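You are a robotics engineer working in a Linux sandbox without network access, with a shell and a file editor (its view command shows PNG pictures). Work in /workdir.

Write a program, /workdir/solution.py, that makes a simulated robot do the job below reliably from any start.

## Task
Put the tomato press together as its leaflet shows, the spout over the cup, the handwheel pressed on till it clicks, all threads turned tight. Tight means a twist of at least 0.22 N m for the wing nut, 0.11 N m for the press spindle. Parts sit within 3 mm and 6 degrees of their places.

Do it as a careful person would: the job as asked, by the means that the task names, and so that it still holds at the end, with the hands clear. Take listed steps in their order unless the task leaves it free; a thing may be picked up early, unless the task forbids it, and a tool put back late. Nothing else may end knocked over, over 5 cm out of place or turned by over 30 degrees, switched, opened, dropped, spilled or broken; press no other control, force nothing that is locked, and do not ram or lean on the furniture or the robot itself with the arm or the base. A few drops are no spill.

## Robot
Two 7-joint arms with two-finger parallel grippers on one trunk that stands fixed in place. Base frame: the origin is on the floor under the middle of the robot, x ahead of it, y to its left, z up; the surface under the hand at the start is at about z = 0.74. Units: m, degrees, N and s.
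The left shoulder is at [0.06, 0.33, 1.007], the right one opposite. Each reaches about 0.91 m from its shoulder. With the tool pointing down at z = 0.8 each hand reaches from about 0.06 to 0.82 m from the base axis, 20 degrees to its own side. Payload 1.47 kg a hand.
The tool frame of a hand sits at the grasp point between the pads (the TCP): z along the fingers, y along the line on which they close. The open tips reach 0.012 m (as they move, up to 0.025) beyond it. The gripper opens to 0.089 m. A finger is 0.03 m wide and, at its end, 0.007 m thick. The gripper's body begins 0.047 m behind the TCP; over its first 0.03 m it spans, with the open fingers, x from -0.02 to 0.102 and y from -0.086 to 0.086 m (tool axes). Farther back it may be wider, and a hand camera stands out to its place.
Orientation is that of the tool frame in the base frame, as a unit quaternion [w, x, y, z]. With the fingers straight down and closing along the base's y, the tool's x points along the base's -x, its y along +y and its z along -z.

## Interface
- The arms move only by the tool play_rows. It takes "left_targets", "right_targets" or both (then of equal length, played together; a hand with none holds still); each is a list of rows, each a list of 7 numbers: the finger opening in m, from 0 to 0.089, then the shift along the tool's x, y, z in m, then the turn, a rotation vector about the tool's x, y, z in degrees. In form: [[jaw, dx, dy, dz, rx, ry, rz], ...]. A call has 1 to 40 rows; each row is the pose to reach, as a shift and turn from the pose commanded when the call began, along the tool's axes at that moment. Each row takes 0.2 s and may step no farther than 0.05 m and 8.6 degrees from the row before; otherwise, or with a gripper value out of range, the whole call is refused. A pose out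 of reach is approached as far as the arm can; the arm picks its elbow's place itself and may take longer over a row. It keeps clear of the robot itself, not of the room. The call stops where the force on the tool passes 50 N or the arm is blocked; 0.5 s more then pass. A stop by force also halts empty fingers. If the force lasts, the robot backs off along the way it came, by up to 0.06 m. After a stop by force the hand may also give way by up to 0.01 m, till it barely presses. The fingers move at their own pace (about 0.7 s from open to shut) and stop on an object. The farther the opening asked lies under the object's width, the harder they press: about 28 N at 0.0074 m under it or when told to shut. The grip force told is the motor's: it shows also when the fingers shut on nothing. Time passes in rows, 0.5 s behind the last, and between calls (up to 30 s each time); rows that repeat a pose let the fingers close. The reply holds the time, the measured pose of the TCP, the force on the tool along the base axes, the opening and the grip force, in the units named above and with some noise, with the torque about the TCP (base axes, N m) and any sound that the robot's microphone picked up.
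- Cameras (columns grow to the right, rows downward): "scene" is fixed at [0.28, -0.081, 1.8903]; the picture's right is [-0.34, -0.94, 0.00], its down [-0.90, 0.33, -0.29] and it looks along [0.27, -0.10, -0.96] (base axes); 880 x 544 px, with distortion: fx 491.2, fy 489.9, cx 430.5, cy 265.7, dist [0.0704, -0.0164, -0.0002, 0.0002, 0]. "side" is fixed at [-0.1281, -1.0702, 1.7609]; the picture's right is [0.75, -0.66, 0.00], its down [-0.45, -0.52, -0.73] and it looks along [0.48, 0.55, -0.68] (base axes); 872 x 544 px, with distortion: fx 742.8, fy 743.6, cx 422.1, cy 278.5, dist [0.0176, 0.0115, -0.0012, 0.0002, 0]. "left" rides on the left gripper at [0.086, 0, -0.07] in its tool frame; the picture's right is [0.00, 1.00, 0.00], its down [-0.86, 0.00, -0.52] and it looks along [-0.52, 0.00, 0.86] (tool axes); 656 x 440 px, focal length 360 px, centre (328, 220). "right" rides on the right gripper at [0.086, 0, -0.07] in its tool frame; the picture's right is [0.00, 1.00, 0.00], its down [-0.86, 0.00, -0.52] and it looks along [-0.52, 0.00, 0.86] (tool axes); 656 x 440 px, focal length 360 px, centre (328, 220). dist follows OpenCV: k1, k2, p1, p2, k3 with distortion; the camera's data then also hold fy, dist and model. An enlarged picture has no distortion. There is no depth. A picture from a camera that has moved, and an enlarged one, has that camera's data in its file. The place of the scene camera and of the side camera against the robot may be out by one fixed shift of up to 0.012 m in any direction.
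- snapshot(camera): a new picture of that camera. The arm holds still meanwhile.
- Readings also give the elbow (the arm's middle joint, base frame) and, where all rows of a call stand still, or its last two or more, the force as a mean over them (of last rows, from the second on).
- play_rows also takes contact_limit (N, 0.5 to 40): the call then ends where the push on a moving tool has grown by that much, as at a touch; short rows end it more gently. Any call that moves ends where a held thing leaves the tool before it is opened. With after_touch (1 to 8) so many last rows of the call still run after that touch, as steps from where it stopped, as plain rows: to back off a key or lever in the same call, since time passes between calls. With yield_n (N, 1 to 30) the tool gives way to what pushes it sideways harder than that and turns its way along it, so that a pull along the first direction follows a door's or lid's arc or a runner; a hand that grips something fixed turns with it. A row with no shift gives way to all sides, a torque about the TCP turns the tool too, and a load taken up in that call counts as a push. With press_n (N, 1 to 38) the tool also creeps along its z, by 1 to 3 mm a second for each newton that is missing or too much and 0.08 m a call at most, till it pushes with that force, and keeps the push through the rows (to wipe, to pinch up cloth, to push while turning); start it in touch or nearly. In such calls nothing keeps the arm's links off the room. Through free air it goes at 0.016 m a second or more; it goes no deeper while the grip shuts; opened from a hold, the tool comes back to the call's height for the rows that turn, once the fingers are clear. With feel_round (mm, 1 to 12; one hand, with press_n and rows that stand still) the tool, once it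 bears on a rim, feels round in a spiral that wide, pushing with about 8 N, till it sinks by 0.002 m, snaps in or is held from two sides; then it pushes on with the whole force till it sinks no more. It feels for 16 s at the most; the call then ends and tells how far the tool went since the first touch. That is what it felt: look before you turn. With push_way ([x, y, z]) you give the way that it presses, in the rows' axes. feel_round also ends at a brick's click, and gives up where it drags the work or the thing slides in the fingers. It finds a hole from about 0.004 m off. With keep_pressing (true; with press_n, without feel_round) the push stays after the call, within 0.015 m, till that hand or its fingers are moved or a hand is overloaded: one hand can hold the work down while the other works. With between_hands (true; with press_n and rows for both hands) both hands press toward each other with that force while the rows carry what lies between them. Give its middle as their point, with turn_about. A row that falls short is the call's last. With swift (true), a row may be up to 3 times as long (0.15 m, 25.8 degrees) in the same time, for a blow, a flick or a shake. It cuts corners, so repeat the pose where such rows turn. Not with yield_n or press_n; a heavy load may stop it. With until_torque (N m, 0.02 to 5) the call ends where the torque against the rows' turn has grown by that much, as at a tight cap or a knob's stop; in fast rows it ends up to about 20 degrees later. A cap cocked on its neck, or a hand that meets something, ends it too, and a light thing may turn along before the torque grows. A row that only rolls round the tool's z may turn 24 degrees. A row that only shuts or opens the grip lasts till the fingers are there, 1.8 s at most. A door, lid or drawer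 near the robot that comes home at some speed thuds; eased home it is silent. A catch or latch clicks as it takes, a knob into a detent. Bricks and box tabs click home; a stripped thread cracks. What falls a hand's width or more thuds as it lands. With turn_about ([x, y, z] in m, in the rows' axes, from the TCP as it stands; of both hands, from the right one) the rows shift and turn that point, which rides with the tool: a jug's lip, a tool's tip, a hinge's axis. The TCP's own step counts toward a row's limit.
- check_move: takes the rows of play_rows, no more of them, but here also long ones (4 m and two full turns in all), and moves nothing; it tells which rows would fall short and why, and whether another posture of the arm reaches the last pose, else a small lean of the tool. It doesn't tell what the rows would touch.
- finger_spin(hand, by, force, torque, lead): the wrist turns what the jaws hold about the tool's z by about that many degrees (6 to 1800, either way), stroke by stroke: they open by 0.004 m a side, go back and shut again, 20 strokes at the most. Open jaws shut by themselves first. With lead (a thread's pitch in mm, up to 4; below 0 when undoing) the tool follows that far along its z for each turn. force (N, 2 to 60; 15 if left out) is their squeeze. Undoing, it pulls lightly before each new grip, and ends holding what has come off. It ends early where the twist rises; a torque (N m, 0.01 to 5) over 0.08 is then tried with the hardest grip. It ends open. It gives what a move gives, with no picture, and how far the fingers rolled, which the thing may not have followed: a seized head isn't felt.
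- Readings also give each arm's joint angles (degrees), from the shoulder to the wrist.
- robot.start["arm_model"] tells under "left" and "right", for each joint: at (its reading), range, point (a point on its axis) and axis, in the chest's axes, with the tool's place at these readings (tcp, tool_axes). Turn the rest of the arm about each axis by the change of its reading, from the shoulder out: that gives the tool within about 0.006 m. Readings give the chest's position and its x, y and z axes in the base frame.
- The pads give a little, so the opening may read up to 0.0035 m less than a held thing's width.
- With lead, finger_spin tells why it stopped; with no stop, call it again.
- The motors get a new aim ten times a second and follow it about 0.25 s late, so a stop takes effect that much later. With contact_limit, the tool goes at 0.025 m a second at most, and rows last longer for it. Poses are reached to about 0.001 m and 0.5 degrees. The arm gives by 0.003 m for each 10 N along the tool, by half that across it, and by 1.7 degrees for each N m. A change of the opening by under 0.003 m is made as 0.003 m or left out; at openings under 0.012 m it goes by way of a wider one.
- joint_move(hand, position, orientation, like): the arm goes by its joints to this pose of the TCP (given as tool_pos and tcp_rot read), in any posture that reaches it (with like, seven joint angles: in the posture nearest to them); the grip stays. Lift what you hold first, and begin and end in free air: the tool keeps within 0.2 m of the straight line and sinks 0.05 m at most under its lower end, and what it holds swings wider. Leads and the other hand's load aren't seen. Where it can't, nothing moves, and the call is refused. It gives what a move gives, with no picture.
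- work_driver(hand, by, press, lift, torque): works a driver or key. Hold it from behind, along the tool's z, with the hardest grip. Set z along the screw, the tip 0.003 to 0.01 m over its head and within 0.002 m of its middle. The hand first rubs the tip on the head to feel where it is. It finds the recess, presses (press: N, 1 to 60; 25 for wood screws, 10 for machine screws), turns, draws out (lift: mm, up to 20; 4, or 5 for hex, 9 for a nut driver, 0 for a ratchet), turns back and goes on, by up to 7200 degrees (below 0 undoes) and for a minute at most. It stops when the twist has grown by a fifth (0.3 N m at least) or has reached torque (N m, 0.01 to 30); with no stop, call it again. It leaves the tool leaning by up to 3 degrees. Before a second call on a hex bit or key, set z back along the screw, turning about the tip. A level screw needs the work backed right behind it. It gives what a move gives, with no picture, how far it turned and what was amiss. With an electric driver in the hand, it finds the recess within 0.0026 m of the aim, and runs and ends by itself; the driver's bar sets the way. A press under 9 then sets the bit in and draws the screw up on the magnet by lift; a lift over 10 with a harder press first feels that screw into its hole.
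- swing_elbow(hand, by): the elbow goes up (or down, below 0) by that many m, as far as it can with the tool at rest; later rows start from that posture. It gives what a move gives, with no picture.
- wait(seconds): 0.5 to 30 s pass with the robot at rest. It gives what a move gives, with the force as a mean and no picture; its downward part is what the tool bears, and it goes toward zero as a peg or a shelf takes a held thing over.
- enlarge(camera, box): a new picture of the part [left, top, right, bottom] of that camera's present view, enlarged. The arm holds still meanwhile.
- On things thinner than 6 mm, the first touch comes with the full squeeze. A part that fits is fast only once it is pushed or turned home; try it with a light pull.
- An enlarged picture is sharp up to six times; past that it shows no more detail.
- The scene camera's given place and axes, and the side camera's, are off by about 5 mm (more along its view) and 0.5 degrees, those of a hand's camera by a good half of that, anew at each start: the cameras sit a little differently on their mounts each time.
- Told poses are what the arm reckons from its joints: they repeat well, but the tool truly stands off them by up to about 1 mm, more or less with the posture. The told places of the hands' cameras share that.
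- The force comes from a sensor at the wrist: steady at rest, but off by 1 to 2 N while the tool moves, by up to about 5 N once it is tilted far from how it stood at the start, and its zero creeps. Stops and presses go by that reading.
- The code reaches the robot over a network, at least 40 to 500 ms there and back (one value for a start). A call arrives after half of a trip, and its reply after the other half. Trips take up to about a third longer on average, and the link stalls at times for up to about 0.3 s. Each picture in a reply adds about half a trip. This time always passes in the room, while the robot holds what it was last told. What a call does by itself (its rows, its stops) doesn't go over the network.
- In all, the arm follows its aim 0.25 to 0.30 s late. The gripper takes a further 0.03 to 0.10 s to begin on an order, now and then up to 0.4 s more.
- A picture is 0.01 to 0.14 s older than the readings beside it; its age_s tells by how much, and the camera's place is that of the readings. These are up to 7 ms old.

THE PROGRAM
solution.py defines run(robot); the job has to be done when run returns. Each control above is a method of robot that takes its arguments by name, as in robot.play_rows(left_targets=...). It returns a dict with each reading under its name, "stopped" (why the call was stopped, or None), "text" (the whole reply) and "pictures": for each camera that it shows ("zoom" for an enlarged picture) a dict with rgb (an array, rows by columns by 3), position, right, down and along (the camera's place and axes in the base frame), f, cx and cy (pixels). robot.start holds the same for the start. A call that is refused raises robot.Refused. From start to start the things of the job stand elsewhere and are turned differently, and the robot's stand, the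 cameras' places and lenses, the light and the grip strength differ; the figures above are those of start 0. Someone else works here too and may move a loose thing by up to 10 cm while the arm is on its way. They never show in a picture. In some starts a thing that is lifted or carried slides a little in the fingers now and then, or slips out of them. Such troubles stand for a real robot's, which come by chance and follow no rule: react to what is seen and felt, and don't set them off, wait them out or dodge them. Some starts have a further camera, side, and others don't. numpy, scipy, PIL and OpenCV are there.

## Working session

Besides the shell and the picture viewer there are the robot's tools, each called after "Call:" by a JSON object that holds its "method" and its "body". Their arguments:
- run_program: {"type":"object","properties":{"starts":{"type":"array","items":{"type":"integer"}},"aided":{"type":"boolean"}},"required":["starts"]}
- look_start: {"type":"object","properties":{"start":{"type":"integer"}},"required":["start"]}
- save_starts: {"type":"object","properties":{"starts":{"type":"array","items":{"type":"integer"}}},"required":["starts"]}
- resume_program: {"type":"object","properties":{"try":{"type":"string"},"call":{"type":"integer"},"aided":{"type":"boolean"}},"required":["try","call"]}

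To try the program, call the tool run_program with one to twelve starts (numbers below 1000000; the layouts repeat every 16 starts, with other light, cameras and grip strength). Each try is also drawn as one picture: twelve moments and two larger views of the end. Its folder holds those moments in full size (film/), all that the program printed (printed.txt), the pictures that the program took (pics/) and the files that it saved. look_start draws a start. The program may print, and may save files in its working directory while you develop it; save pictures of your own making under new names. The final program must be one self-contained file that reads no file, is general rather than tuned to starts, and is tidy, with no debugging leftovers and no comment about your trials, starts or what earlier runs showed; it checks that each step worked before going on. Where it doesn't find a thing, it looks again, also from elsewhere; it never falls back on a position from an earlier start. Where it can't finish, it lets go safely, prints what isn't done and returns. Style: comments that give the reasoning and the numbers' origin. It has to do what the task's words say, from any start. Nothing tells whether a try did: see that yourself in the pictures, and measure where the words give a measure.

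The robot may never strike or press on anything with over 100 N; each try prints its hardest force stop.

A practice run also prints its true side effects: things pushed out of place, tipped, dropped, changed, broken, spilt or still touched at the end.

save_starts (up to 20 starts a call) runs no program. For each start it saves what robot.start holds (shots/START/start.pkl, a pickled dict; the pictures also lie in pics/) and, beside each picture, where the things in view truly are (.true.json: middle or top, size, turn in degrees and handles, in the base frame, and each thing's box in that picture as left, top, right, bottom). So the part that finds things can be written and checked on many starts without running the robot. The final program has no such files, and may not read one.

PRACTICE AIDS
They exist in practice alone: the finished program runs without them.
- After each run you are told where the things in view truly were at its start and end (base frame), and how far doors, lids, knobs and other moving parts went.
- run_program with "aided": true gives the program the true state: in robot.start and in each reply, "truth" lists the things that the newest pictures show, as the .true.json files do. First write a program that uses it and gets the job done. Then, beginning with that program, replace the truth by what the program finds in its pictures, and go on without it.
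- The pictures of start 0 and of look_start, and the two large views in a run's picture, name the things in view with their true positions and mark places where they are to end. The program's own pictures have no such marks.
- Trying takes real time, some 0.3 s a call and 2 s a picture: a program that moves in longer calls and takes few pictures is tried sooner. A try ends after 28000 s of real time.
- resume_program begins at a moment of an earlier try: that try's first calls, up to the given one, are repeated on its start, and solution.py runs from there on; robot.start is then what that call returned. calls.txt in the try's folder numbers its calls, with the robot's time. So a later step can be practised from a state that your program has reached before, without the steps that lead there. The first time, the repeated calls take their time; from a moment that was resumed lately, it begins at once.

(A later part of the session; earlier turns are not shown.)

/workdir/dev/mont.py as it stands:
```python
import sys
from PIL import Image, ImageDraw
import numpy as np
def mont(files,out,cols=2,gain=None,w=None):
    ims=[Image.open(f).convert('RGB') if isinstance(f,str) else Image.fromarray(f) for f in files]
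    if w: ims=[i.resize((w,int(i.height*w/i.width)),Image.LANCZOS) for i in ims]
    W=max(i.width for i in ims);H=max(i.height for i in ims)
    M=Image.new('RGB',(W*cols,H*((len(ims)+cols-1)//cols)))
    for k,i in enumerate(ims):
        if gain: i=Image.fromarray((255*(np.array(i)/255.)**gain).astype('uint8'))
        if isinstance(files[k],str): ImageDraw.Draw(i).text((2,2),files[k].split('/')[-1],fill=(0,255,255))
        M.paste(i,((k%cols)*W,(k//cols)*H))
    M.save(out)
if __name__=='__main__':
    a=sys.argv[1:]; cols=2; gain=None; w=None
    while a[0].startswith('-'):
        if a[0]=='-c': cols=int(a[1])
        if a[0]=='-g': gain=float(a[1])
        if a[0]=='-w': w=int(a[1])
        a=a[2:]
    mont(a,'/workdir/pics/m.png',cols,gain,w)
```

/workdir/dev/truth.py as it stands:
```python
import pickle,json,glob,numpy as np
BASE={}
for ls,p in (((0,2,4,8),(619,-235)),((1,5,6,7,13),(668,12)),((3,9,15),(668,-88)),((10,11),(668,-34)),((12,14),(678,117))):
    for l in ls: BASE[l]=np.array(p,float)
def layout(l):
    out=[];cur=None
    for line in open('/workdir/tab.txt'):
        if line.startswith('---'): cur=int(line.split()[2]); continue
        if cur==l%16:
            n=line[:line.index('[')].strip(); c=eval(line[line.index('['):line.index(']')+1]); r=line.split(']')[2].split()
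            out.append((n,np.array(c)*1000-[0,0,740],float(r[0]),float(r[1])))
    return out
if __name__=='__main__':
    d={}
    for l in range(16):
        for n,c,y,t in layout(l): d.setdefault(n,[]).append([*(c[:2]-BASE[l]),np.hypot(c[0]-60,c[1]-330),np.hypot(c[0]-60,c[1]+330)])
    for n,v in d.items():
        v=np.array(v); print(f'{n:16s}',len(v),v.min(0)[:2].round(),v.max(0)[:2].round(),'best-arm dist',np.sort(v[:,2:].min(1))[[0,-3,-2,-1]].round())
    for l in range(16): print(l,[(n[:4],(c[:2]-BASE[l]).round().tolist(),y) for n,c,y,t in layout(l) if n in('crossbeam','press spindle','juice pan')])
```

```bash
cd /workdir; cat src/h_job.py
```

```text
# ---------------------------------------------------------------------------------------------
# The job.
# ---------------------------------------------------------------------------------------------
@dataclass
class Thread:
    pitch: float
    torque: float    # the twist aimed for in N m: twice what counts as tight, since the reading chatters
    hold: float      # the finger tips' height over the part's origin while they turn it,
    width: float     # what they hold there,
    gap: float       # and the opening that clears the part on the way back


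@dataclass
class Step:
    kind: Kind
    place: tuple      # where the part's origin comes to rest when it is lowered
    entry: float      # how far over that place it first meets what takes it
    push: float       # the force that counts as a touch: more would turn the part in an off-centre grip
    drop: float = 0   # it is let go this much higher, where the fingers would otherwise touch down first
    thread: Thread = None


# The leaflet's order. Heights follow from the parts' sizes, stacked on the pedestal or the base plate.
STEPS = (
    Step(CUP, (RING_X, 0, 12), 4, 3), Step(SIEVE, (RING_X, 0, 56), 14, 3, 8),
    Step(PAN, (0, 0, 80), ROD_TOP - 80, 2), Step(TRAY, (0, 0, 84), 4, 2), Step(BASKET, (0, 0, 88), 13, 2),
    Step(PLATE, (0, 0, 88), 71, 4), Step(PAD, (0, 0, 164), 7, 6),
    *(Step(TUBE, (0, y, 84), ROD_TOP - 84, 6) for y in (ROD_Y, -ROD_Y)),
    Step(BEAM, (0, 0, 188), ROD_TOP - 188, 4),
    *(Step(WASHER, (0, y, 204), ROD_TOP - 204, 3, 5.5) for y in (ROD_Y, -ROD_Y)),
    *(Step(NUT, (0, y, 213.5), 1, 4, thread=Thread(1.5, 0.44, 13.2, 4, 52)) for y in (ROD_Y, -ROD_Y)),
    Step(SPINDLE, (0, 0, 202.5), 2, 4, thread=Thread(4, 0.22, 45.5, 30, 40)), Step(WHEEL, (0, 0, 239.7), 12, 3))
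THREAD_TURNS = 5                        # from where nut or spindle takes to where it seats: 7.5 and 20 mm
RUBS = (1.0, 1.0, 1.6, 1.6, 2.4, 3.2)   # radii of the circles that search for a hole; parts have about 1 mm of play
TRIES = 5                               # for each step
MOST_SLIDE = 20                         # a part that slides farther drops out of the deepest grip


def about_pads(hand, motion):
    """A motion about the middle of the pads' grip, 8 mm behind the tips, in the tool frame."""
    centre = upright(z=tip_length(hand.opening) - 8)
    return centre @ motion @ inv(centre)


def fit_held(view, kind, tool, held):
    """The pose of a held part in the tool frame as this picture shows it, and how far it has slid down.

    The pads fix it sideways, better than a picture can; only a thin wall lets it sag that way.
    Changes within the picture's error, 2 mm or 2 degrees, are ignored."""
    fits, found = [], np.zeros(6)

    def held_for(x):
        return about_pads(view.hand, pose(x[:3] - (start + x[3]) * tool[2, :3], (x[4], x[5], 0))) @ held

    def frame_for(x):
        found[:] = x
        return tool @ held_for(x)

    for start in range(0, MOST_SLIDE + 1, 4):
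        _, share = fit([view], kind.all_edges, frame_for, (0.6, 0.5, 0.6, 3, 4 if view.opening < 10 else 0.1, 4),
                       (3, 2, 1.2, 0.7, 0.4))
        slide = start + found[3]
        changed = abs(slide) > 2 or norm(found[4:]) > 2
        fits.append((share - 0.1 * (abs(slide) > 2), held_for(found * (1, 0, 1, 1, 1, 1)) if changed else held, slide))
        log(f'     start {start} share {share:.2f} slide {slide:.1f} x {found.round(1)}')  #DBG
    return max(fits, key=lambda entry: entry[0])[1:]


class Job(Bench):
    def __init__(self, robot):
        super().__init__(robot)
        self.troubles = (Trouble, robot.Refused)
        self.in_hand = None   # the move under way and its part
        self.gripped = None   # that part's pose in the tool frame when it was taken,
        self.held = None      # and as last seen
        self.attempt = 0      # how many tries of the present step have failed

    def take(self, move, part):
        """Grip and lift a part that has just been measured. Tells whether it still was there."""
        hand, grip, kind = move.hand, move.grip, part.kind
        part.pose = move.start
        hand.set_jaws(grip.gap)
        hand.travel(raised(part.pose @ grip.tool, LIFT), self.obstacles(), feel=True)
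        hand.go(hand.pose, hold=1)
        # A last look from just above, where the camera's own errors count least.
        view = hand.close_up(apply(part.pose, kind.edges_at(part.pose)[:, :3]), 5)
        frame, share = fit_resting([view], kind, part.pose, (2, 1.2, 0.7, 0.4))
        log(f'  low look share {share:.2f} shift {(frame - part.pose)[:3, 3].round(1)}')  #DBG
        shot(view, kind, frame, 'low')  #DBG
        if share < 0.25 or norm((frame - part.pose)[:3, 3]) > 3:
            hand.go(hand.within_reach(raised(hand.pose, LIFT), 2), pace=15)   # the jaws may open wide only up here
            return False
        part.pose, tool = frame, frame @ grip.tool
        tool = meddle(self, move, part, tool)  #DBG
        hand.mind_elbow(tool, self.obstacles())
        hand.settle(raised(tool, LIFT))
        if hand.move(raised(tool, 2), pace=3, contact_limit=4):
            hand.mishaps.append(tool)
            raise Trouble(f'the fingers met something on their way to the {kind.name}')
        if grip.skims:   # feel for the top that the part lies on
            hand.move(raised(tool, -4), pace=0.6, contact_limit=2)
            log(f'  skim at {(hand.pose - tool)[:3, 3].round(1)} F {hand.force}')  #DBG
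            part.pose = raised(part.pose, (hand.pose - tool)[2, 3] + 1.25)
            tool = part.pose @ grip.tool
        else:
            hand.settle(tool)
        miss = (inv(tool) @ hand.pose)[:3, 3] * (1, 0, 1)   # along y the jaws draw the part to their middle
        hand.set_jaws(grip.width - 8)                       # 7.4 mm under the width gives the full squeeze
        log(f'  gripped {hand.opening:.1f} (want {grip.width}) miss {miss.round(1)} force {hand.force.round(1)}')  #DBG
        if not hand.holds(grip.width):
            hand.mishaps.append(tool)
            raise Trouble(f'the jaws closed to {hand.opening:.0f} mm on the {kind.name}')
        # The pads also set the part square to themselves.
        self.held = pose(-miss) @ inv(grip.tool)
        self.held = about_pads(hand, pose(turn=(np.degrees(np.arcsin(self.held[1, 2])) * np.sign(self.held[2, 2]), 0, 0))) @ self.held
        self.gripped, self.in_hand = self.held, (move, part)
        hand.load = placed_balls(self.held, kind.outline)
        if not move.drag:
            hand.go(raised(tool, LIFT), pace=5)
            if self.measure_held(hand, part) > 3 + self.attempt:
                raise Trouble(f'the {kind.name} has slid too far in the fingers to be carried')
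        return True

    def measure_held(self, hand, part):
        """See whether the part has slid or swung in the fingers, and tell by how much it has slid."""
        kind = part.kind
        hand.go(hand.pose, hold=1)
        if not hand.holds(self.in_hand[0].grip.width):
            raise Trouble(f'the {kind.name} is no longer in the fingers')
        points = apply(hand.pose @ self.held, kind.all_edges[:, :3])
        view = hand.close_up(np.vstack([points, points - MOST_SLIDE * UP]), 5)
        note('held', kind=kind.name, held=self.gripped, pose=hand.pose, opening=hand.opening)  #DBG
        self.held, slide = fit_held(view, kind, hand.pose, self.gripped)
        log(f'  held slide {slide:.1f} width {hand.opening:.1f} F {hand.force.round(1)}')  #DBG
        shot(view, kind, hand.pose @ self.held, 'held')  #DBG
        hand.load = placed_balls(self.held, kind.outline)
        part.pose = hand.pose @ self.held
        return slide

    def carry(self, hand, part, goal):
        """Bring the part to `goal`. As far as the arm reaches, it first stops higher, in case the part has slid."""
        tool = goal @ inv(self.held)
        rise = next((rise for rise in (15, 10, 5) if hand.reach_left(raised(tool, rise)) > 2), 0)
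        hand.travel(raised(tool, rise), self.obstacles(part))
        self.measure_held(hand, part)

    def height_over(self, hand, goal):
        return (hand.pose @ self.held - goal)[2, 3]

    def let_go(self, hand, part):
        part.pose = hand.pose @ self.held
        hand.load, self.in_hand, self.held = hand.load[:0], None, None
        hand.set_jaws(hand.opening + RELEASE)
        hand.go(hand.within_reach(raised(hand.pose, LIFT), 2), pace=8)

    def set_down(self, hand, part, spot):
        self.carry(hand, part, raised(spot, LIFT - 15))
        hand.settle(raised(spot, LIFT - 15) @ inv(self.held), within=0.6)
        hand.move(raised(spot, -4) @ inv(self.held), pace=1.5, contact_limit=2)
        log(f'  set down at {self.height_over(hand, spot):.1f}')  #DBG
        self.let_go(hand, part)
        part.pose = spot

    def insert(self, hand, part, step, goal):
        """Lower the held part onto its mate and down to its seat.

        It may land on a rim, or on the ledge where a rod's thread ends. Then it is rubbed round in
        growing circles under a light push till it sinks, and the aim gives way to the side force."""
        self.carry(hand, part, raised(goal, step.entry + 10))
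        hand.mind_elbow(goal @ inv(self.held), self.obstacles(part))
        aim, rubs, last = goal, 0, np.inf
        hand.settle(raised(aim, step.entry + 3) @ inv(self.held))
        free = hand.force
        for _ in range(20):
            heights = [self.height_over(hand, goal)]
            while heights[-1] > (step.drop or -3):
                # The arm stops 0.3 s late, so rows are short wherever a touch is to be expected.
                heights.append(heights[-1] - (4 if step.drop + 12 < heights[-1] < step.entry - 17 else 1.2))
            stopped = hand.move(*(raised(aim, height) @ inv(self.held) for height in heights), contact_limit=step.push)
            height = self.height_over(hand, goal)
            log(f'  down -> {(hand.pose @ self.held - goal)[:3, 3].round(1)} entry {step.entry:.1f} F {(hand.force - free).round(1)} {stopped and stopped[:70]}')  #DBG
            # Before any rubbing, a picture tells whether it only seems high because it has slid in the fingers.
            if height > step.drop + 2.2 and last == np.inf:
                self.measure_held(hand, part)
                height = self.height_over(hand, goal)
            if height < step.drop + 2.2:
                return
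            rubs = rubs + 1 if height > last - 1.5 else 0
            if rubs == len(RUBS):
                break
            last, radius = min(last, height), RUBS[rubs]
            # The arm gives 0.6 mm for each newton. The turn lets either end of a part with two holes find its rod.
            pressed = raised(aim, height - 0.6 * step.push)
            circle = [shifted(pressed, radius * direction(a)) @ upright(yaw=np.degrees(radius / ROD_Y) * direction(a / 1.5)[1])
                      for a in range(0, 765, 45)]
            stopped = hand.move(*(frame @ inv(self.held) for frame in (pressed, *circle, pressed)), hold=2, contact_limit=15)
            side = (hand.force - free) * (1, 1, 0)
            aim = shifted(aim, (hand.pose @ self.held - aim)[:3, 3] * (1, 1, 0) * (norm(side) > 1.5) + side / 8)
            log(f'  rub {radius} -> {(hand.pose @ self.held - goal)[:3, 3].round(1)} F {(hand.force - free).round(1)} aim {(aim - goal)[:2, 3].round(1)} {stopped and stopped[:70]}')  #DBG
        hand.mishaps.append(goal @ inv(self.gripped))
        hand.move(raised(aim, step.entry + 10) @ inv(self.held), pace=4)
        raise Trouble(f'the {part.kind.name} stops {height:.0f} mm over its seat')

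    def turning_range(self, hand, part, goal):
        """How far the held part can be turned either way about its axis at `goal`, to 60 degrees."""
        obstacles, limits = self.obstacles(part), []
        for way in (1, -1):
            for angle in range(0, 61, 5):
                tool = goal @ upright(yaw=way * (angle + 5)) @ inv(self.held)
                joints = hand.posture(tool) if hand.reach_left(raised(tool, 12)) > 3 else None
                if joints is None or abs(hand.twist(tool)) > 150 or obstacles.clearance(hand.arm_balls(joints)) < 10 \
                        or obstacles.clearance(placed_balls(tool, gripper_balls(OPEN // 2, tip_length(OPEN // 2)))) < 2:
                    break
            limits.append(way * angle)
        return limits

    def start_thread(self, hand, part, step, goal):
        """Set a threaded part on and give it its first turn in the grip that it came in. Returns its pose."""
        first, last = self.turning_range(hand, part, goal)
        log(f'  turning range {first} {last}')  #DBG
        for _ in range(3):
            self.insert(hand, part, step, goal @ upright(yaw=first))
            start = hand.pose @ self.held
            hand.move(*(start @ upright(yaw=-angle) @ inv(self.held) for angle in range(0, first - last + 1, 5)), hold=2,
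                      **hand.pushing(step.push))
            height = self.height_over(hand, goal)
            log(f'  turned {(hand.pose @ self.held - goal)[:3, 3].round(1)} F {hand.force} T {hand.torque}')  #DBG
            hand.rest(4, **hand.pushing(step.push, UP))
            log(f'  pulled {(hand.pose @ self.held - goal)[:3, 3].round(1)} F {hand.force} T {hand.torque}')  #DBG
            if self.height_over(hand, goal) < height + 2:   # a light pull does not lift it: the thread has taken
                return raised(goal, step.thread.pitch * (last - first) / 360) @ upright(yaw=last)
        raise Trouble(f'the thread of the {part.kind.name} does not take')

    def screw_home(self, part, step):
        """Run a started thread down in half turns, with the fingers along its axis, and tighten it."""
        thread, hand = step.thread, self.nearer_hand(part)
        if not self.sits(hand, part, part.pose):
            raise Trouble(f'the {part.kind.name} is not on its thread')

        def tool(above=0.0):
            return hand.over((*step.place[:2], part.pose[2, 3] + thread.hold + above), thread.width, roll)

        def turn_left():
            return 360 * (THREAD_TURNS + (part.pose[2, 3] - step.place[2]) / thread.pitch)

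        # Strokes end a quarter turn past the middle of the wrist's range, which leaves room to tighten.
        roll = (hand.bearing(part.middle) - yaw_of(part.pose) + 90) % 180 - 90 if part.kind.repeat else -90
        hand.jaws = thread.gap
        hand.travel(tool(25), self.obstacles())
        log(f'  screw {hand.side} lean {180 - lean_of(tool()):.1f} roll {roll:.0f}')  #DBG
        tight = False
        while not tight and turn_left() > -400:
            hand.settle(tool(), pace=5, within=0.6)
            start, zero = hand.pose, hand.torque[2]
            hand.set_jaws(thread.width - 8)
            if not hand.holds(thread.width):
                raise Trouble(f'the jaws closed to {hand.opening:.0f} mm on the {part.kind.name}')
            # A free thread takes 0.04 N m. The stop comes 0.3 s late, so the stroke that may meet the seat is slow.
            stopped = hand.roll(90 - roll, 22.5 if turn_left() > 250 else 8, until_torque=0.1, **hand.pushing(3))
            log(f'  stroke left {turn_left():.0f} z {start[2, 3]:.1f} -> {hand.pose[2, 3]:.1f} w {hand.opening:.1f} F {hand.force} T {hand.torque} {stopped and stopped[:60]}')  #DBG
            tight = stopped and hand.tighten(zero + thread.torque)
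            stroke = (yaw_of(inv(start) @ hand.pose) + 30) % 360 - 30
            part.pose = part.pose @ upright(z=-thread.pitch * stroke / 360, yaw=-stroke)
            hand.set_jaws(thread.gap)
            if not tight:
                back = 180 * round((roll + stroke) / 180 + 0.1)   # wings look the same after half a turn
                hand.roll(-back)
                roll += stroke - back
        hand.go(hand.within_reach(raised(hand.pose, 25)), pace=8)
        log(f'  tight {tight} left {turn_left():.0f}')  #DBG
        if not tight or turn_left() > 300:
            raise Trouble(f'the {part.kind.name} ' + ('binds before it seats' if tight else 'does not come tight'))

    def press_home(self, part):
        """Press on the handwheel's hub with the shut fingers, harder and harder till it snaps on."""
        hand, top = self.nearer_hand(part), apply(part.pose, WHEEL_TOP * UP)

        def snapped():
            return any(word in each.heard for each in self.hands for word in ('snap', 'click'))

        hand.jaws = 0.0
        hand.travel(hand.over(top + 15 * UP, 0), self.obstacles())
        hand.settle(hand.over(top + 4 * UP, 0), within=0.6)
        if not hand.move(hand.over(top - 4 * UP, 0), pace=1.2, contact_limit=3):
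            raise Trouble('the fingers do not feel the handwheel')
        log(f'  press {hand.side} lean {180 - lean_of(hand.pose):.1f} at {hand.pose[:3, 3]}')  #DBG
        for force in (15, 25, 32, 38):
            hand.rest(10, **hand.pushing(force))
            log(f'  pressed {hand.pose[:3, 3]} F {hand.force} {hand.heard}')  #DBG
            if snapped():
                break
        # press_n ends at 38 N. Plain rows add about 1 N for each mm, and the robot stops them at 50 N.
        for _ in range(8):
            if snapped() or norm(hand.force) > 46 or hand.move(raised(hand.pose, -1.5), hold=2):
                break
            log(f'  pressed more {hand.pose[:3, 3]} F {hand.force} {hand.heard}')  #DBG
        hand.rest(10, **hand.pushing(1))   # eases off; the arm's aim lies far under the wheel by now
        hand.go(hand.over(top + 25 * UP, 0), pace=8)
        if not snapped():
            raise Trouble('the handwheel has not clicked')

    def put_aside(self, move, part):
        if move.drag:
            # The gripped end rides 3 mm up, so that the fingers stay off the table.
            path = [raised(frame, 3) @ move.grip.tool for frame in trailing(move, *move.drag)]
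            move.hand.go(raised(move.hand.pose, 3), *path, pace=8)
            self.let_go(move.hand, part)
            part.pose = move.goal
        else:
            self.set_down(move.hand, part, move.goal)

    def choose(self, kind, goal):
        """The part of this kind to go on with, freshly measured. It may have slipped right into its place."""
        for afresh in (False, True):
            if afresh:
                self.take_stock(doubted=kind)
            loose = [part for part in self.parts if part.kind is kind and not part.mounted]
            if loose:
                part = min(loose, key=lambda part: norm((part.pose - goal)[:2, 3] * (0.3, 1)))
                if norm((part.pose - goal)[:2, 3]) < 30:
                    part.pose = goal
                if part.pose is goal and self.sits(self.nearer_hand(part), part, goal, 0.5) or self.locate(part):
                    return part
        raise Trouble(f'the {kind.name} is nowhere to be seen')

    def mount(self, step):
        """Fetch a part and put it in its place; a thread is only started. Returns the part."""
        kind, goal = step.kind, upright(*step.place)
        goals = [raised(goal, step.drop) @ upright(yaw=yaw) for yaw in (range(0, 180, 15) if kind is NUT else (0,))]
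        for hand in self.hands:
            hand.heard = ''
        for _ in range(6):
            part = self.choose(kind, goal)
            if part.mounted:
                return part
            move = plan_next(self.hands, part, goals, step.entry - step.drop + 10, self.others(part))
            if move is None:
                raise Trouble(f'neither hand finds a way to take the {kind.name}')
            log(f' plan {kind.name} {move.hand.side} cost {move.cost:.1f} tilt {180 - lean_of(move.start @ move.grip.tool):.0f}/{180 - lean_of(move.goal @ move.grip.tool):.0f} at {move.grip.tool[:3, 3].round()} goal {move.goal[:3, 3].round()} lean {lean_of(move.goal):.0f}')  #DBG
            self.make_room_for(move.hand)
            if not self.take(move, part):
                continue
            if move.aside:
                self.put_aside(move, part)
                continue
            goal = raised(move.goal, -step.drop)
            if step.thread:
                goal = self.start_thread(move.hand, part, step, goal)
            else:
                self.insert(move.hand, part, step, goal)
            self.let_go(move.hand, part)
            if not self.sits(move.hand, part, goal):
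                raise Trouble(f'the {kind.name} is not seen in its place')
            return part
        raise Trouble(f'the {kind.name} does not come to lie so that it can be mounted')

    def recover(self):
        """After trouble: free the hands. A part that has slipped out is first looked for straight below."""
        for hand in self.hands:
            hand.rest(2)
            if not len(hand.load):
                hand.set_jaws(hand.opening + RELEASE)
                hand.move(hand.within_reach(raised(hand.pose, LIFT), 2), pace=8)
        if self.in_hand:
            move, part = self.in_hand
            if move.hand.holds(move.grip.width) and not move.drag:
                self.set_down(move.hand, part, move.start)
            else:
                self.let_go(move.hand, part)
                part.pose = shifted(move.start, (part.middle - apply(move.start, part.kind.middle)) * (1, 1, 0))

    def persist(self, action, *arguments):
        """Do something, and after any trouble tidy up and try again."""
        for self.attempt in range(TRIES):
            try:
                if self.attempt:
                    self.recover()
                return action(*arguments)
            except self.troubles as trouble:
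                log('TROUBLE', trouble); save(self, f't{_N[0]}')  #DBG
                print(f'Trouble: {trouble}.')
        raise Trouble(f'{TRIES} tries have failed')

    def do(self, step):
        part = self.persist(self.mount, step)
        if step.thread:
            self.persist(self.screw_home, part, step)
        if step.kind is WHEEL:
            self.persist(self.press_home, part)

    def withdraw(self):
        """Put down what may still be in a hand, and take both hands away."""
        if self.in_hand:
            move, part = self.in_hand
            with contextlib.suppress(*self.troubles):
                self.set_down(move.hand, part, move.start)
        for hand in self.hands:
            with contextlib.suppress(*self.troubles):
                hand.set_jaws(hand.opening + RELEASE)
                self.park(hand)


def run(robot):
    job, left = Job(robot), list(STEPS)
    try:
        job.persist(job.get_bearings)
        while left:
            save(job, len(STEPS) - len(left))  #DBG
            job.do(left[0])
            left.pop(0)
        print('The press is put together.')
    except Trouble as trouble:
        print(f'Giving up: {trouble}. Not done: {", ".join(step.kind.name for step in left)}.')
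    job.withdraw()
```

```bash
cd /workdir; cat dev/harness.py dev/build.sh dev/off.py dev/i2.py dev/i1.py dev/h1.py dev/sum.sh dev/lg.sh dev/x6.py; ls runs | tail -30
```

```text
import resource, pickle, sys, os, time, traceback
np.set_printoptions(precision=2, suppress=True, linewidth=200)
_T0 = time.time(); _N = [0]; _SH = [0]
def log(*a): print(f'[{_N[0]}]', *[round(float(x), 2) if isinstance(x, (float, np.floating)) else x for x in a], flush=True)
def shot(view, kind, frame, tag):
    im = np.ascontiguousarray(view.rgb[..., ::-1]).copy()
    for x, y in view.project(view.edge_points(kind.edges_at(frame), frame)[0]): cv2.circle(im, (int(round(x)), int(round(y))), 1, (0, 255, 0), -1)
    cv2.imwrite(f's{_N[0]:04d}_{kind.name.replace(" ", "")}_{tag}.jpg', im)
def note(tag, **kw):
    with open('notes.pkl', 'ab') as f: pickle.dump(dict(tag=tag, call=_N[0], **kw), f)
def meddle(job, move, part, tool): return tool
_view_init = View.__init__
def _noted(s, picture, hand):
    _view_init(s, picture, hand)
    if 'robot' in hand.__dict__ and isinstance(hand.robot, Proxy): note('view', side=hand.side, told=hand.told, opening=hand.opening, to_world=hand.to_world, mount_error=hand.mount_error, table_colour=hand.table_colour, truth=hand.robot.last.get('truth'))
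View.__init__ = _noted
class Proxy:
    def __init__(s, robot): s._r = robot; s.start = dict(robot.start); s.Refused = robot.Refused
    def __getattr__(s, name):
        f = getattr(s._r, name)
        def call(**kw):
            r = f(**kw); _N[0] += 1; s.last = r
            if r.get('heard'): log('HEARD', r['heard'])
            if r.get('truth'): s.truth = r['truth']
            return r
        return call
KINDS = {k.name: k for k in (BASE, LEAFLET, RACK, *LOOSE_KINDS)}
_I = [0]
def save(job, i, extra=None):
    if isinstance(i, int): _I[0] = i
    m = job.in_hand and (job.hands.index(job.in_hand[0].hand), job.parts.index(job.in_hand[1]), job.in_hand[0].grip.__dict__, job.in_hand[0].start, job.in_hand[0].goal, job.in_hand[0].drag)
    st = dict(call=_N[0], step=i, parts=[(p.kind.name, p.pose, p.mounted) for p in job.parts], held=job.held, gripped=job.gripped, extra=extra, index=_I[0], move=m,
              hands=[{k: getattr(h, k) for k in ('to_world', 'mount_error', 'table_colour', 'jaws', 'load', 'focal', 'size')} for h in job.hands])
    pickle.dump(st, open(f'state_{i}.pkl', 'wb')); log(f'STATE {i} call {_N[0]} t {job.hands[0].reply["t"]:.0f}/{job.hands[1].reply["t"]:.0f} cpu {time.process_time():.0f} real {time.time() - _T0:.0f} MB {resource.getrusage(resource.RUSAGE_SELF).ru_maxrss // 1024}')
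def restore(robot, path):
    st = pickle.load(open(path, 'rb')); _N[0] = st['call']
    robot.start['pictures'] = {s: dict(f=360, rgb=np.zeros((440, 656, 3))) for s in ('left', 'right')}
    job = Job(robot); job.parts = [Part(KINDS[n], p, m) for n, p, m in st['parts']]; job.held = st["held"]; job.gripped = st.get("gripped", job.held)
    for h, d in zip(job.hands, st['hands']): h.__dict__.update(d)
    m = st.get('move'); _I[0] = st.get('index', 0)
    if m: job.in_hand = Move(0, job.hands[m[0]], Grip(**{"skims": False, **m[2]}), *m[3:]), job.parts[m[1]]
    return job, st
real_run = run
def run(robot):
    sys.stdout = open('log.txt', 'w'); robot = Proxy(robot); job = None
    try:
        if not RESUME and 'experiment' not in globals(): real_run(robot)
        else:
            if RESUME: job, st = restore(robot, RESUME)
            else: job, st = Job(robot), None; job.get_bearings()
            if 'experiment' in globals(): experiment(job, robot, st)
            else:
                if not isinstance(st['step'], int): job.recover()
                for i in range(st.get('index', st['step']), min(LAST + 1, len(STEPS))):
                    save(job, i); job.do(STEPS[i])
                save(job, i + 1)
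                if i == 15: job.withdraw()
    except Exception as e:
        log('EXC', traceback.format_exc() if not isinstance(e, Trouble) else e)
        if job: save(job, 'end')
    log('END real', time.time() - _T0, 'cpu', time.process_time())
    sys.stdout.close(); sys.stdout = sys.__stdout__
#!/bin/bash
# usage: build.sh [resume_state|-] [last_step] [experiment file]
cd /workdir; R=${1:--}; [ "$R" = - ] && R=None || R="'/workdir/runs/$R'"
{ cat src/[a-h]_*.py; echo "RESUME = $R; LAST = ${2:-99}"; cat dev/harness.py; [ -n "$3" ] && cat $3; } > solution.py; python3 -c "import solution"
"""Offline access to a run's pictures as Views."""
import sys; sys.path.insert(0,'/workdir/dev')
from ds import *
import json, resource
exec(source('a_math','b_arm','c_vision','d_parts','e_plan','f_hand','g_find','h_job'))
RESUME=None; LAST=99
exec(open('/workdir/dev/harness.py').read())
shot=lambda *a:0
class R:
    start=pickle.load(open('/workdir/shots/0/start.pkl','rb')); Refused=RuntimeError
def load_state(run, n): return restore(R, f'/workdir/runs/{run}/state_{n}.pkl')
def pic(run, n):
    f=sorted(glob.glob(f'/workdir/runs/{run}/pics/{n:03d}_*.png'))[0]
    p=json.load(open(f[:-3]+'json')); p['rgb']=cv2.imread(f)[...,::-1].copy(); return p
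def view_of(run, n, hand, opening=89.):
    p=pic(run,n)
    ax=np.array([p['right'],p['down'],p['along']]).T
    hand.told=pose(from_metres(p['position']),Rotation.from_matrix(ax).as_matrix())@inv(CAMERA_MOUNT); hand.opening=opening
    return View(p,hand)
def mem(tag): print(tag,'peak MB',resource.getrusage(resource.RUSAGE_SELF).ru_maxrss//1024,'cpu %.0f'%time.process_time(),flush=True)
def pic_numbers(run):
    """call number -> picture file number"""
    calls=[int(l.split()[0]) for l in open(f'/workdir/runs/{run}/calls.txt') if l.split()[-1] in('enlarge','snapshot')]
    nums=sorted(int(os.path.basename(f).split('_')[0]) for f in glob.glob(f'/workdir/runs/{run}/pics/*.png'))
    nums=[n for n in nums if n]
    return dict(zip(calls[len(calls)-len(nums):],nums))
def survey_views(run, job):
    m=pic_numbers(run); c=sorted(m); quart=[x for x in c if x<95 and (x+1 in m or x-1 in m)]
    return [view_of(run,m[x],job.hands[i>=16]) for i,x in enumerate(quart[:32])]
def notes(run):
    out=[]
    with open(f'/workdir/runs/{run}/notes.pkl','rb') as f:
        while True:
            try: out.append(pickle.load(f))
            except EOFError: return out
class FakeHand: pass
def noted_view(run, n, m):
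    h=FakeHand(); h.__dict__.update({k:n[k] for k in('side','told','opening','to_world','mount_error','table_colour')})
    return View(pic(run,m[n['call']]),h)
def held_cases(runs):
    for run in runs:
        m=pic_numbers(run); up=0; v=None
        for n in notes(run):
            if n['tag']=='view': v=n
            if n['tag']=='meddle': up=n['up']
            if n['tag']=='held': yield run,n,up,(lambda v=v,m=m,run=run: noted_view(run,v,m))
RUNS24=[f'024_start{s}' for s in (49,50,52,53,54,57,58,60,61,63)]
def overlay(view, edges, frames, label='', gamma=0.7):
    im=(255*(view.rgb[...,::-1]/255.)**gamma).astype(np.uint8).copy()
    for frame,col in zip(frames,((0,255,0),(0,0,255),(255,255,0))):
        for x,y in view.project(view.edge_points(edges,frame)[0]): cv2.circle(im,(int(round(x)),int(round(y))),1,col,-1)
    cv2.putText(im,label,(4,16),0,0.55,(255,255,0),1); return im
def grid(ims,cols,w=500):
    ims=[cv2.resize(i,(w,int(w*0.67)),interpolation=cv2.INTER_AREA) for i in ims]; ims+=[0*ims[0]]*(-len(ims)%cols)
    cv2.imwrite('/workdir/pics/m.png',np.vstack([np.hstack(ims[i:i+cols]) for i in range(0,len(ims),cols)]))
def quiet(): globals().update(log=lambda *a:0, note=lambda *a,**k:0)
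from off import *
quiet()
NAMES={'juice cup':CUP,'seed sieve':SIEVE,'juice pan':PAN,'drain tray':TRAY,'press basket':BASKET,'pressing plate':PLATE,'thrust pad':PAD,'spacer tube':TUBE,'crossbeam':BEAM,'washer':WASHER,'wing nut':NUT,'press spindle':SPINDLE,'handwheel':WHEEL}
for run in [RUNS24[int(a)] for a in sys.argv[1:]]:
    job,st=load_state(run,'dropped'); job.parts=[p for p in job.parts if p.kind in(BASE,LEAFLET,RACK)]
    N=notes(run); m=pic_numbers(run); i=[k for k,n in enumerate(N) if n['tag']=='overview'][0]
    V=[n for n in N[i:] if n['tag']=='view']; views=[noted_view(run,n,m) for n in V]
    T=[(NAMES[t['name']],apply(job.hands[1].to_world,from_metres(t['centre'])),t['tilt']) for t in N[-1]['truth'] if t['name'] in NAMES]
    def near(p): return min([(norm((c-p.middle)[:2]),t) for k,c,t in T if k is p.kind]+[(999,0)])
    t0=time.process_time(); job.survey(views,None); o=run[-2:]+' survey %.0fs:'%(time.process_time()-t0)
    for p in job.parts[3:]:
        d,t=near(p)
        if d>6 or abs(t-lean_of(p.pose))>3 and p.kind not in(WASHER,): o+=' %s(off %.0f tilt %d)'%(p.kind.name,d,t)
    o+='\n   search:'
    def inspect(p):
        global o
        d,t=near(p); o+=' %s'%('+(t%d/%.0f)'%(t,lean_of(p.pose)) if d<22 else '-'); return d<22
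    job.inspect=inspect
    for kind in LOOSE_KINDS:
        while job.lacks(kind):
            t0=time.process_time(); o+=' | '+kind.name; p=Part(kind,kind.usual); ok=job.search(p,views,WORK_AREA+20); o+=' %.0fs'%(time.process_time()-t0)
            if not ok: o+=' MISSED '+str([(c.round().tolist(),t) for k,c,t in T if k is kind]); break
            job.parts.append(p)
    print(o,flush=True)
mem('')
from off import *
quiet()
rng=np.random.default_rng(0); ims=[]; want=sys.argv[1].split(',')
for run in RUNS24:
    job,st=load_state(run,'dropped'); job.parts=[p for p in job.parts if p.kind in(BASE,LEAFLET,RACK)]
    N=notes(run); m=pic_numbers(run); L=[(N[i-1],n) for i,n in enumerate(N) if n['tag']=='landed']
    for a,b in zip(L[::2],L[1::2]):
        n=a[1]; kind=KINDS[n['kind']]
        if n['kind']!=b[1]['kind'] or not(want==['all'] or kind.name[:4] in want): continue
        views=[noted_view(run,x[0],m) for x in(a,b)]; c=n['centre']; t0=time.process_time()
        part=Part(kind,shifted(kind.usual,(*(c[:2]+rng.normal(0,4,2)),0))); aim=part.middle
        frame,share=fit_freely(views,kind,part.pose); s0=share
        sweep=Sweep(views,aim,kind.radius+25,2.0 if kind.radius>50 else 1.0)
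        starts=job.sightings(sweep,views,part,kind.lies({*TOPS,kind.shelf}),0.15)
        fits=[fit_freely(views,kind,s) for s in itertools.islice(starts,10)]
        frame,share=max((frame,share),*fits,(frame,0),key=lambda f:f[1])
        e=apply(frame,kind.middle)-c; t=n['truth']['tilt']; l=lean_of(frame)
        if kind in(TUBE,WASHER): t=min(t,180-t); l=min(l,180-l)
        bad=abs(l-t)>5 or norm(e)>5
        print(run[-2:],n['call'],kind.name,'tilt',t,'got %.0f'%l,e.round(0),'share %.2f first %.2f'%(share,s0),'rank',[f[1] for f in fits].index(share) if share!=s0 else '-','%.0fs'%(time.process_time()-t0),'BAD' if bad else '')
        ims.append(overlay(views[0],kind.all_edges,[frame],f'{run[-2:]} {n["call"]} {t} {l:.0f} {share:.2f}'))
grid(ims[:30],6,330)
from off import *
import off; off.log=lambda *a:0
fix=pickle.load(open('fix24.pkl','rb'))
res={}; err=[]
for run,n,up,view in held_cases(RUNS24):
    v=view(); v.hand.mount_error=fix[run,v.hand.side][1]
    k=KINDS[n['kind']]; held,slide=fit_held(v,k,n['pose'],n['held'])
    sw=turn_vector(held@inv(n['held'])); err.append(slide-up)
    res.setdefault(k.name,[]).append('%s:%.1f>%.1f%s%s'%(run[-2:],up,slide,'(%.0f,%.0f)'%tuple(sw[:2]) if norm(sw)>1.5 else '','!!' if abs(up-slide)>1.5 else ''))
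for k,v in res.items(): print(k,' '.join(v))
print(np.percentile(err,[5,25,50,75,95]))
#!/bin/bash
for d in /workdir/runs/$1_start*; do echo "== ${d##*_}"; grep -E 'TROUBLE|HEARD|Giving|END|EXC|Error|left the tool|put together' $d/log.txt | sed 's/stopped in row/SR/; s/  */ /g' | cut -c1-130; awk '/held slide/{if ($4>2.5||$4<-2.5) printf "slide%s%s ", $1,$4} / rub /{r++} /seen.*moved/{s=$0; sub(/.*by \[/,"",s); split(s,a," "); if (a[1]^2+a[2]^2>25) printf "moved%s%s(%.0f) ", $1,$3,sqrt(a[1]^2+a[2]^2)} /tight True/{printf "tight(%s) ", $5} END{print "rubs",r+0}' $d/log.txt; done
#!/bin/bash
# lg.sh run_dir from_state [grep -v pattern]
awk -v s="STATE $2 " 'index($0,s){f=1} f' /workdir/runs/$1/log.txt | grep -Ev "${3:-zzzz}" | sed -e 's/stopped in row/SR/; s/ (\(left\|right\) hand): the force on the tool changed.*/ touch/' -e 's/  */ /g' | cut -c1-170
# drop statistics: every part is taken (half of them higher than the program thinks), carried and dropped on the way
NAMES={'juice cup':CUP,'seed sieve':SIEVE,'juice pan':PAN,'drain tray':TRAY,'press basket':BASKET,'pressing plate':PLATE,'thrust pad':PAD,'spacer tube':TUBE,'crossbeam':BEAM,'washer':WASHER,'wing nut':NUT,'press spindle':SPINDLE,'handwheel':WHEEL}
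rng=np.random.default_rng()
MOST={CUP:18,SIEVE:4,PAN:10,TRAY:7,BASKET:20,PLATE:14,PAD:5,TUBE:16,BEAM:5,WASHER:2,NUT:3,SPINDLE:4,WHEEL:8}
def meddle(job, move, part, tool):
    up = 0 if move.drag or rng.random() < 0.4 else rng.uniform(0.3, 1) * MOST[part.kind]
    note('meddle', up=up); log('MEDDLE', up)
    return raised(tool, up)
def drop_on_way(job, hand, goal, row):
    play = hand.play; count = [0]
    def dropping(rows, **o):
        rows = list(rows)
        if count[0] + len(rows) <= row: count[0] += len(rows); return play(rows, **o)
        k = row - count[0]; rows = (rows + rows[-1:] * 3)[:k + 3]
        t = [[(hand.jaws if i < k else min(OPEN, hand.opening + 8)) / 1000, *np.divide(r[:3], 1000), *r[3:]] for i, r in enumerate(rows)]
        hand.jaws = t[-1][0] * 1000
        hand.read(hand.robot.play_rows(**{f'{hand.side}_targets': np.array(t).tolist()}))
        raise Trouble('dropped')
    hand.play = dropping
    try: hand.travel(goal, job.obstacles(job.in_hand[1])); hand.rest(20)
    except Trouble as e: log('  ', e, 'row', row, 'at', hand.pose[:3, 3].round())
    del hand.play
def world(job, t): return apply(job.hands[1].to_world, from_metres(t['centre']))
def experiment(job, robot, st):
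    save(job, 0); known = []
    for step in STEPS:
        kind = step.kind; hand = None
        part = [p for p in job.parts if p.kind is kind and not p.mounted][0]; origin = part.middle
        goal = upright(*step.place); hover = step.entry - step.drop + 10
        goals = [raised(goal, step.drop) @ upright(yaw=yaw) for yaw in (range(0, 180, 15) if kind is NUT else (0,))]
        try:
            if kind is BEAM: job.stage(part, goals, hover)
            def plan():
                m = plan_move(job.hands, part, goals, hover, job.others(part))
                return m or plan_stopover(job.hands, part, goals, hover, job.others(part))
            try: job.fetch(part, plan)
            except Trouble as e:
                log('TROUBLE', e)
                if 'slid too far' not in str(e): raise
            move = job.in_hand[0]; hand = move.hand
            drop_on_way(job, hand, raised(move.goal, hover) @ inv(job.held), int(rng.integers(2, 11)))
        except job.troubles as e: log('TROUBLE', e)
        try:
            for h in job.hands:
                if len(h.load) or h is hand: h.load = h.load[:0]; h.set_jaws(h.opening + 8); hand = h
            job.in_hand = job.held = None
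            if hand is None:
                for h in job.hands: h.move(h.within_reach(raised(h.pose, 40), 2), pace=8)
                part.mounted = True; continue
            hand.go(hand.within_reach(raised(hand.pose, max(0, 200 - hand.pose[2, 3]))))
            job.park(hand); robot.wait(seconds=3)
            truth = robot.snapshot(camera='scene').get('truth') or []
            truth = truth['things'] if isinstance(truth, dict) else truth
            mine = [t for t in truth if NAMES.get(t['name']) is kind]
            others = [p.middle for p in job.others(part) if p.kind is kind or p.kind.name == 'x' + kind.name]
            mine.sort(key=lambda t: -min([norm((world(job, t) - o)[:2]) for o in others] + [1e3]))
            job.parts.remove(part)
            if not mine: log('LANDED', kind.name, 'not in view'); continue
            t = mine[0]; c = world(job, t); size = np.array(t['size']) * 1000
            log('LANDED', kind.name, 'tilt', t['tilt'], 'yaw', t['yaw'], 'z', (np.array(t['foot_top_z']) * 1000 - 740).round(), 'at', c.round(), 'way', norm((c - origin)[:2]).round(), 'size', size)
            top = t['foot_top_z'][1] * 1000 - 740
            dummy = Kind('x' + kind.name, rim(5, 1), rim(5, 1), 'grey', [block((-size[0] / 2, size[0] / 2), (-size[1] / 2, size[1] / 2), (0, top))])
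            KINDS[dummy.name] = dummy
            job.parts.append(Part(dummy, upright(*c[:2], 0, t['yaw']), True))
            if abs(c[0]) < 350 and abs(c[1]) < 570 and top > 0 and (t['tilt'] > 3 or t['foot_top_z'][0] > 0.742 or kind is WASHER):
                hand = job.nearer_hand(job.parts[-1])
                for swing in (0, 70):
                    job.view_from(hand, c, max(175, 2.2 * (kind.radius + 20)), tool_turn(hand.bearing(c) + swing, 20))
                    v = hand.close_up(np.array([c]), kind.radius + 20); note('landed', kind=kind.name, truth=t, centre=c)
                    cv2.imwrite(f'L{_N[0]:04d}_{kind.name.replace(" ", "")}.jpg', v.rgb[..., ::-1])
        except job.troubles as e: log('TROUBLE after', e)
    note('overview')
    for hand in job.hands: job.overview(hand, (0, 0))
    for hand in job.hands: job.park(hand)
    note('end', truth=robot.snapshot(camera='scene').get('truth'))
    job.parts = [p for p in job.parts if not p.kind.name.startswith('x')]
    save(job, 'dropped')
022_start37
022_start38
022_start40
022_start41
022_start42
022_start44
022_start45
022_start46
023_start40
024_start49
024_start50
024_start52
024_start53
024_start54
024_start57
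024_start58
024_start60
024_start61
024_start63
025_start64
025_start66
025_start68
025_start69
025_start70
025_start72
025_start73
025_start74
025_start76
025_start77
026_start66
```

```bash
cd /workdir/dev; time python3 h1.py 2>&1 | tail -20
```

```text
cup 49:0.0>1.1 50:5.7>5.9 52:6.6>6.6 53:0.0>-0.2 54:9.5>10.3 57:16.7>16.7 58:0.0>0.8 60:7.0>7.4 61:10.3>9.8 63:10.6>9.9
sieve 49:2.3>2.6 50:0.0>0.2 52:2.5>2.8 53:1.8>1.0 54:2.3>2.9 57:0.0>0.5 58:0.0>0.7 60:4.0>4.4 61:1.8>1.9 63:0.0>-0.0
pan 49:0.0>0.3 50:9.7>10.9 52:5.3>4.2 53:0.0>-0.5 54:5.7>5.1 57:0.0>0.5 58:7.7>8.4 60:9.3>8.0 61:5.5>5.3 63:0.0>0.5
tray 49:0.0>1.1 50:5.4>7.1!! 52:0.0>0.6 53:0.0>1.0 57:0.0>-0.6 58:4.9>5.4 60:5.1>5.9 61:5.6>6.6 63:4.9>5.1
basket 49:16.6>18.1!! 50:7.0>8.1 52:0.0>18.8!! 53:0.0>1.0 54:8.0>7.9 57:0.0>1.1 58:0.0>1.5!! 60:0.0>0.9 61:0.0>0.5 63:0.0>0.2
plate 49:0.0>1.1 50:13.0>13.7 52:11.3>10.4 53:0.0>1.2 54:0.0>0.5 57:0.0>0.5 58:13.2>13.4 60:7.0>8.3 61:9.9>11.3 63:0.0>-0.0
pad 49:2.1>1.9 50:4.8>5.1 52:1.9>1.7 53:4.8>5.1 54:0.0>0.3 57:2.7>2.9 60:1.7>1.7 61:1.7>1.7 63:4.7>4.1
tube 49:12.2>13.0(0,-2) 49:9.4>9.8 50:0.0>-0.1 50:0.0>0.6 52:0.0>-0.3 52:10.3>9.7 53:15.1>13.7 53:0.0>-0.3 54:0.0>-0.3 54:0.0>0.3 57:6.6>6.8 57:0.0>-0.1 58:12.8>14.6!! 58:0.0>1.0 60:0.0>-0.1 60:6.2>7.2 61:9.3>9.7(0,2) 61:12.2>11.8 63:6.5>6.2 63:15.9>15.6
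washer 49:0.0>1.0 49:0.8>1.3 50:2.0>2.6 50:1.7>2.6 52:1.1>0.7 52:1.1>1.5 53:0.0>1.3 53:1.2>0.1 54:1.3>1.1 54:1.3>1.5 57:1.9>1.8 57:0.0>-0.1 58:1.7>2.4 58:1.0>-0.6!! 60:0.0>0.6 60:0.0>0.5 61:0.8>0.7 61:0.0>0.2 63:0.0>-0.3 63:0.9>0.6
wing nut 49:2.1>0.3!! 50:0.0>1.4 52:0.0>-0.4 52:0.0>-0.1 53:2.7>1.5 53:2.9>1.9 54:2.3>3.3 54:0.0>0.2 57:0.0>0.9 57:1.3>1.1 58:2.4>3.2 60:2.7>2.9 60:1.8>1.7 61:1.4>1.0 63:1.6>1.8
spindle 49:4.0>4.2 50:2.1>1.1(0,-2) 52:0.0>1.6!! 53:0.0>-0.0 54:2.8>3.2 57:3.3>3.8 58:0.0>0.3 60:0.0>0.3 61:0.0>0.2 63:0.0>0.3
handwheel 49:5.8>6.5 50:5.2>5.8 54:4.2>8.1!! 57:0.0>0.8 60:0.0>1.3 61:4.0>3.8 63:6.1>4.9
crossbeam 50:0.0>1.0 52:1.8>0.6 63:4.5>5.1
[-1.12 -0.17  0.29  0.76  1.4 ]
real	0m15.372s
user	0m14.077s
sys	0m0.400s
```

```bash
cd /workdir; cat dev/ed.py dev/ds.py
```

```text
def sub(f,a,b):
    f='/workdir/src/'+f+'.py'; s=open(f).read(); assert s.count(a)==1,(f,s.count(a),a); open(f,'w').write(s.replace(a,b))
def cut(f,a,b,new):
    f='/workdir/src/'+f+'.py'; s=open(f).read(); i=s.index(a); j=s.index(b,i) if b else len(s); open(f,'w').write(s[:i]+new+s[j:])
import sys,glob,pickle,time,os
sys.path.insert(0,'/workdir/dev')
from mont import mont
import truth as TR
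import numpy as np
np.set_printoptions(precision=2,suppress=True,linewidth=200)
def source(*names):
    return ''.join(open(f'/workdir/src/{f}.py').read() for f in names)
def dataset(path,keep=lambda t:True):
    import cv2
    d=pickle.load(open(path,'rb')); out=[]
    for e in d['data']:
        if keep(e['tag']): e['pic']['rgb']=cv2.imdecode(e['pic']['rgb'],1); out.append(e)
    return out
```

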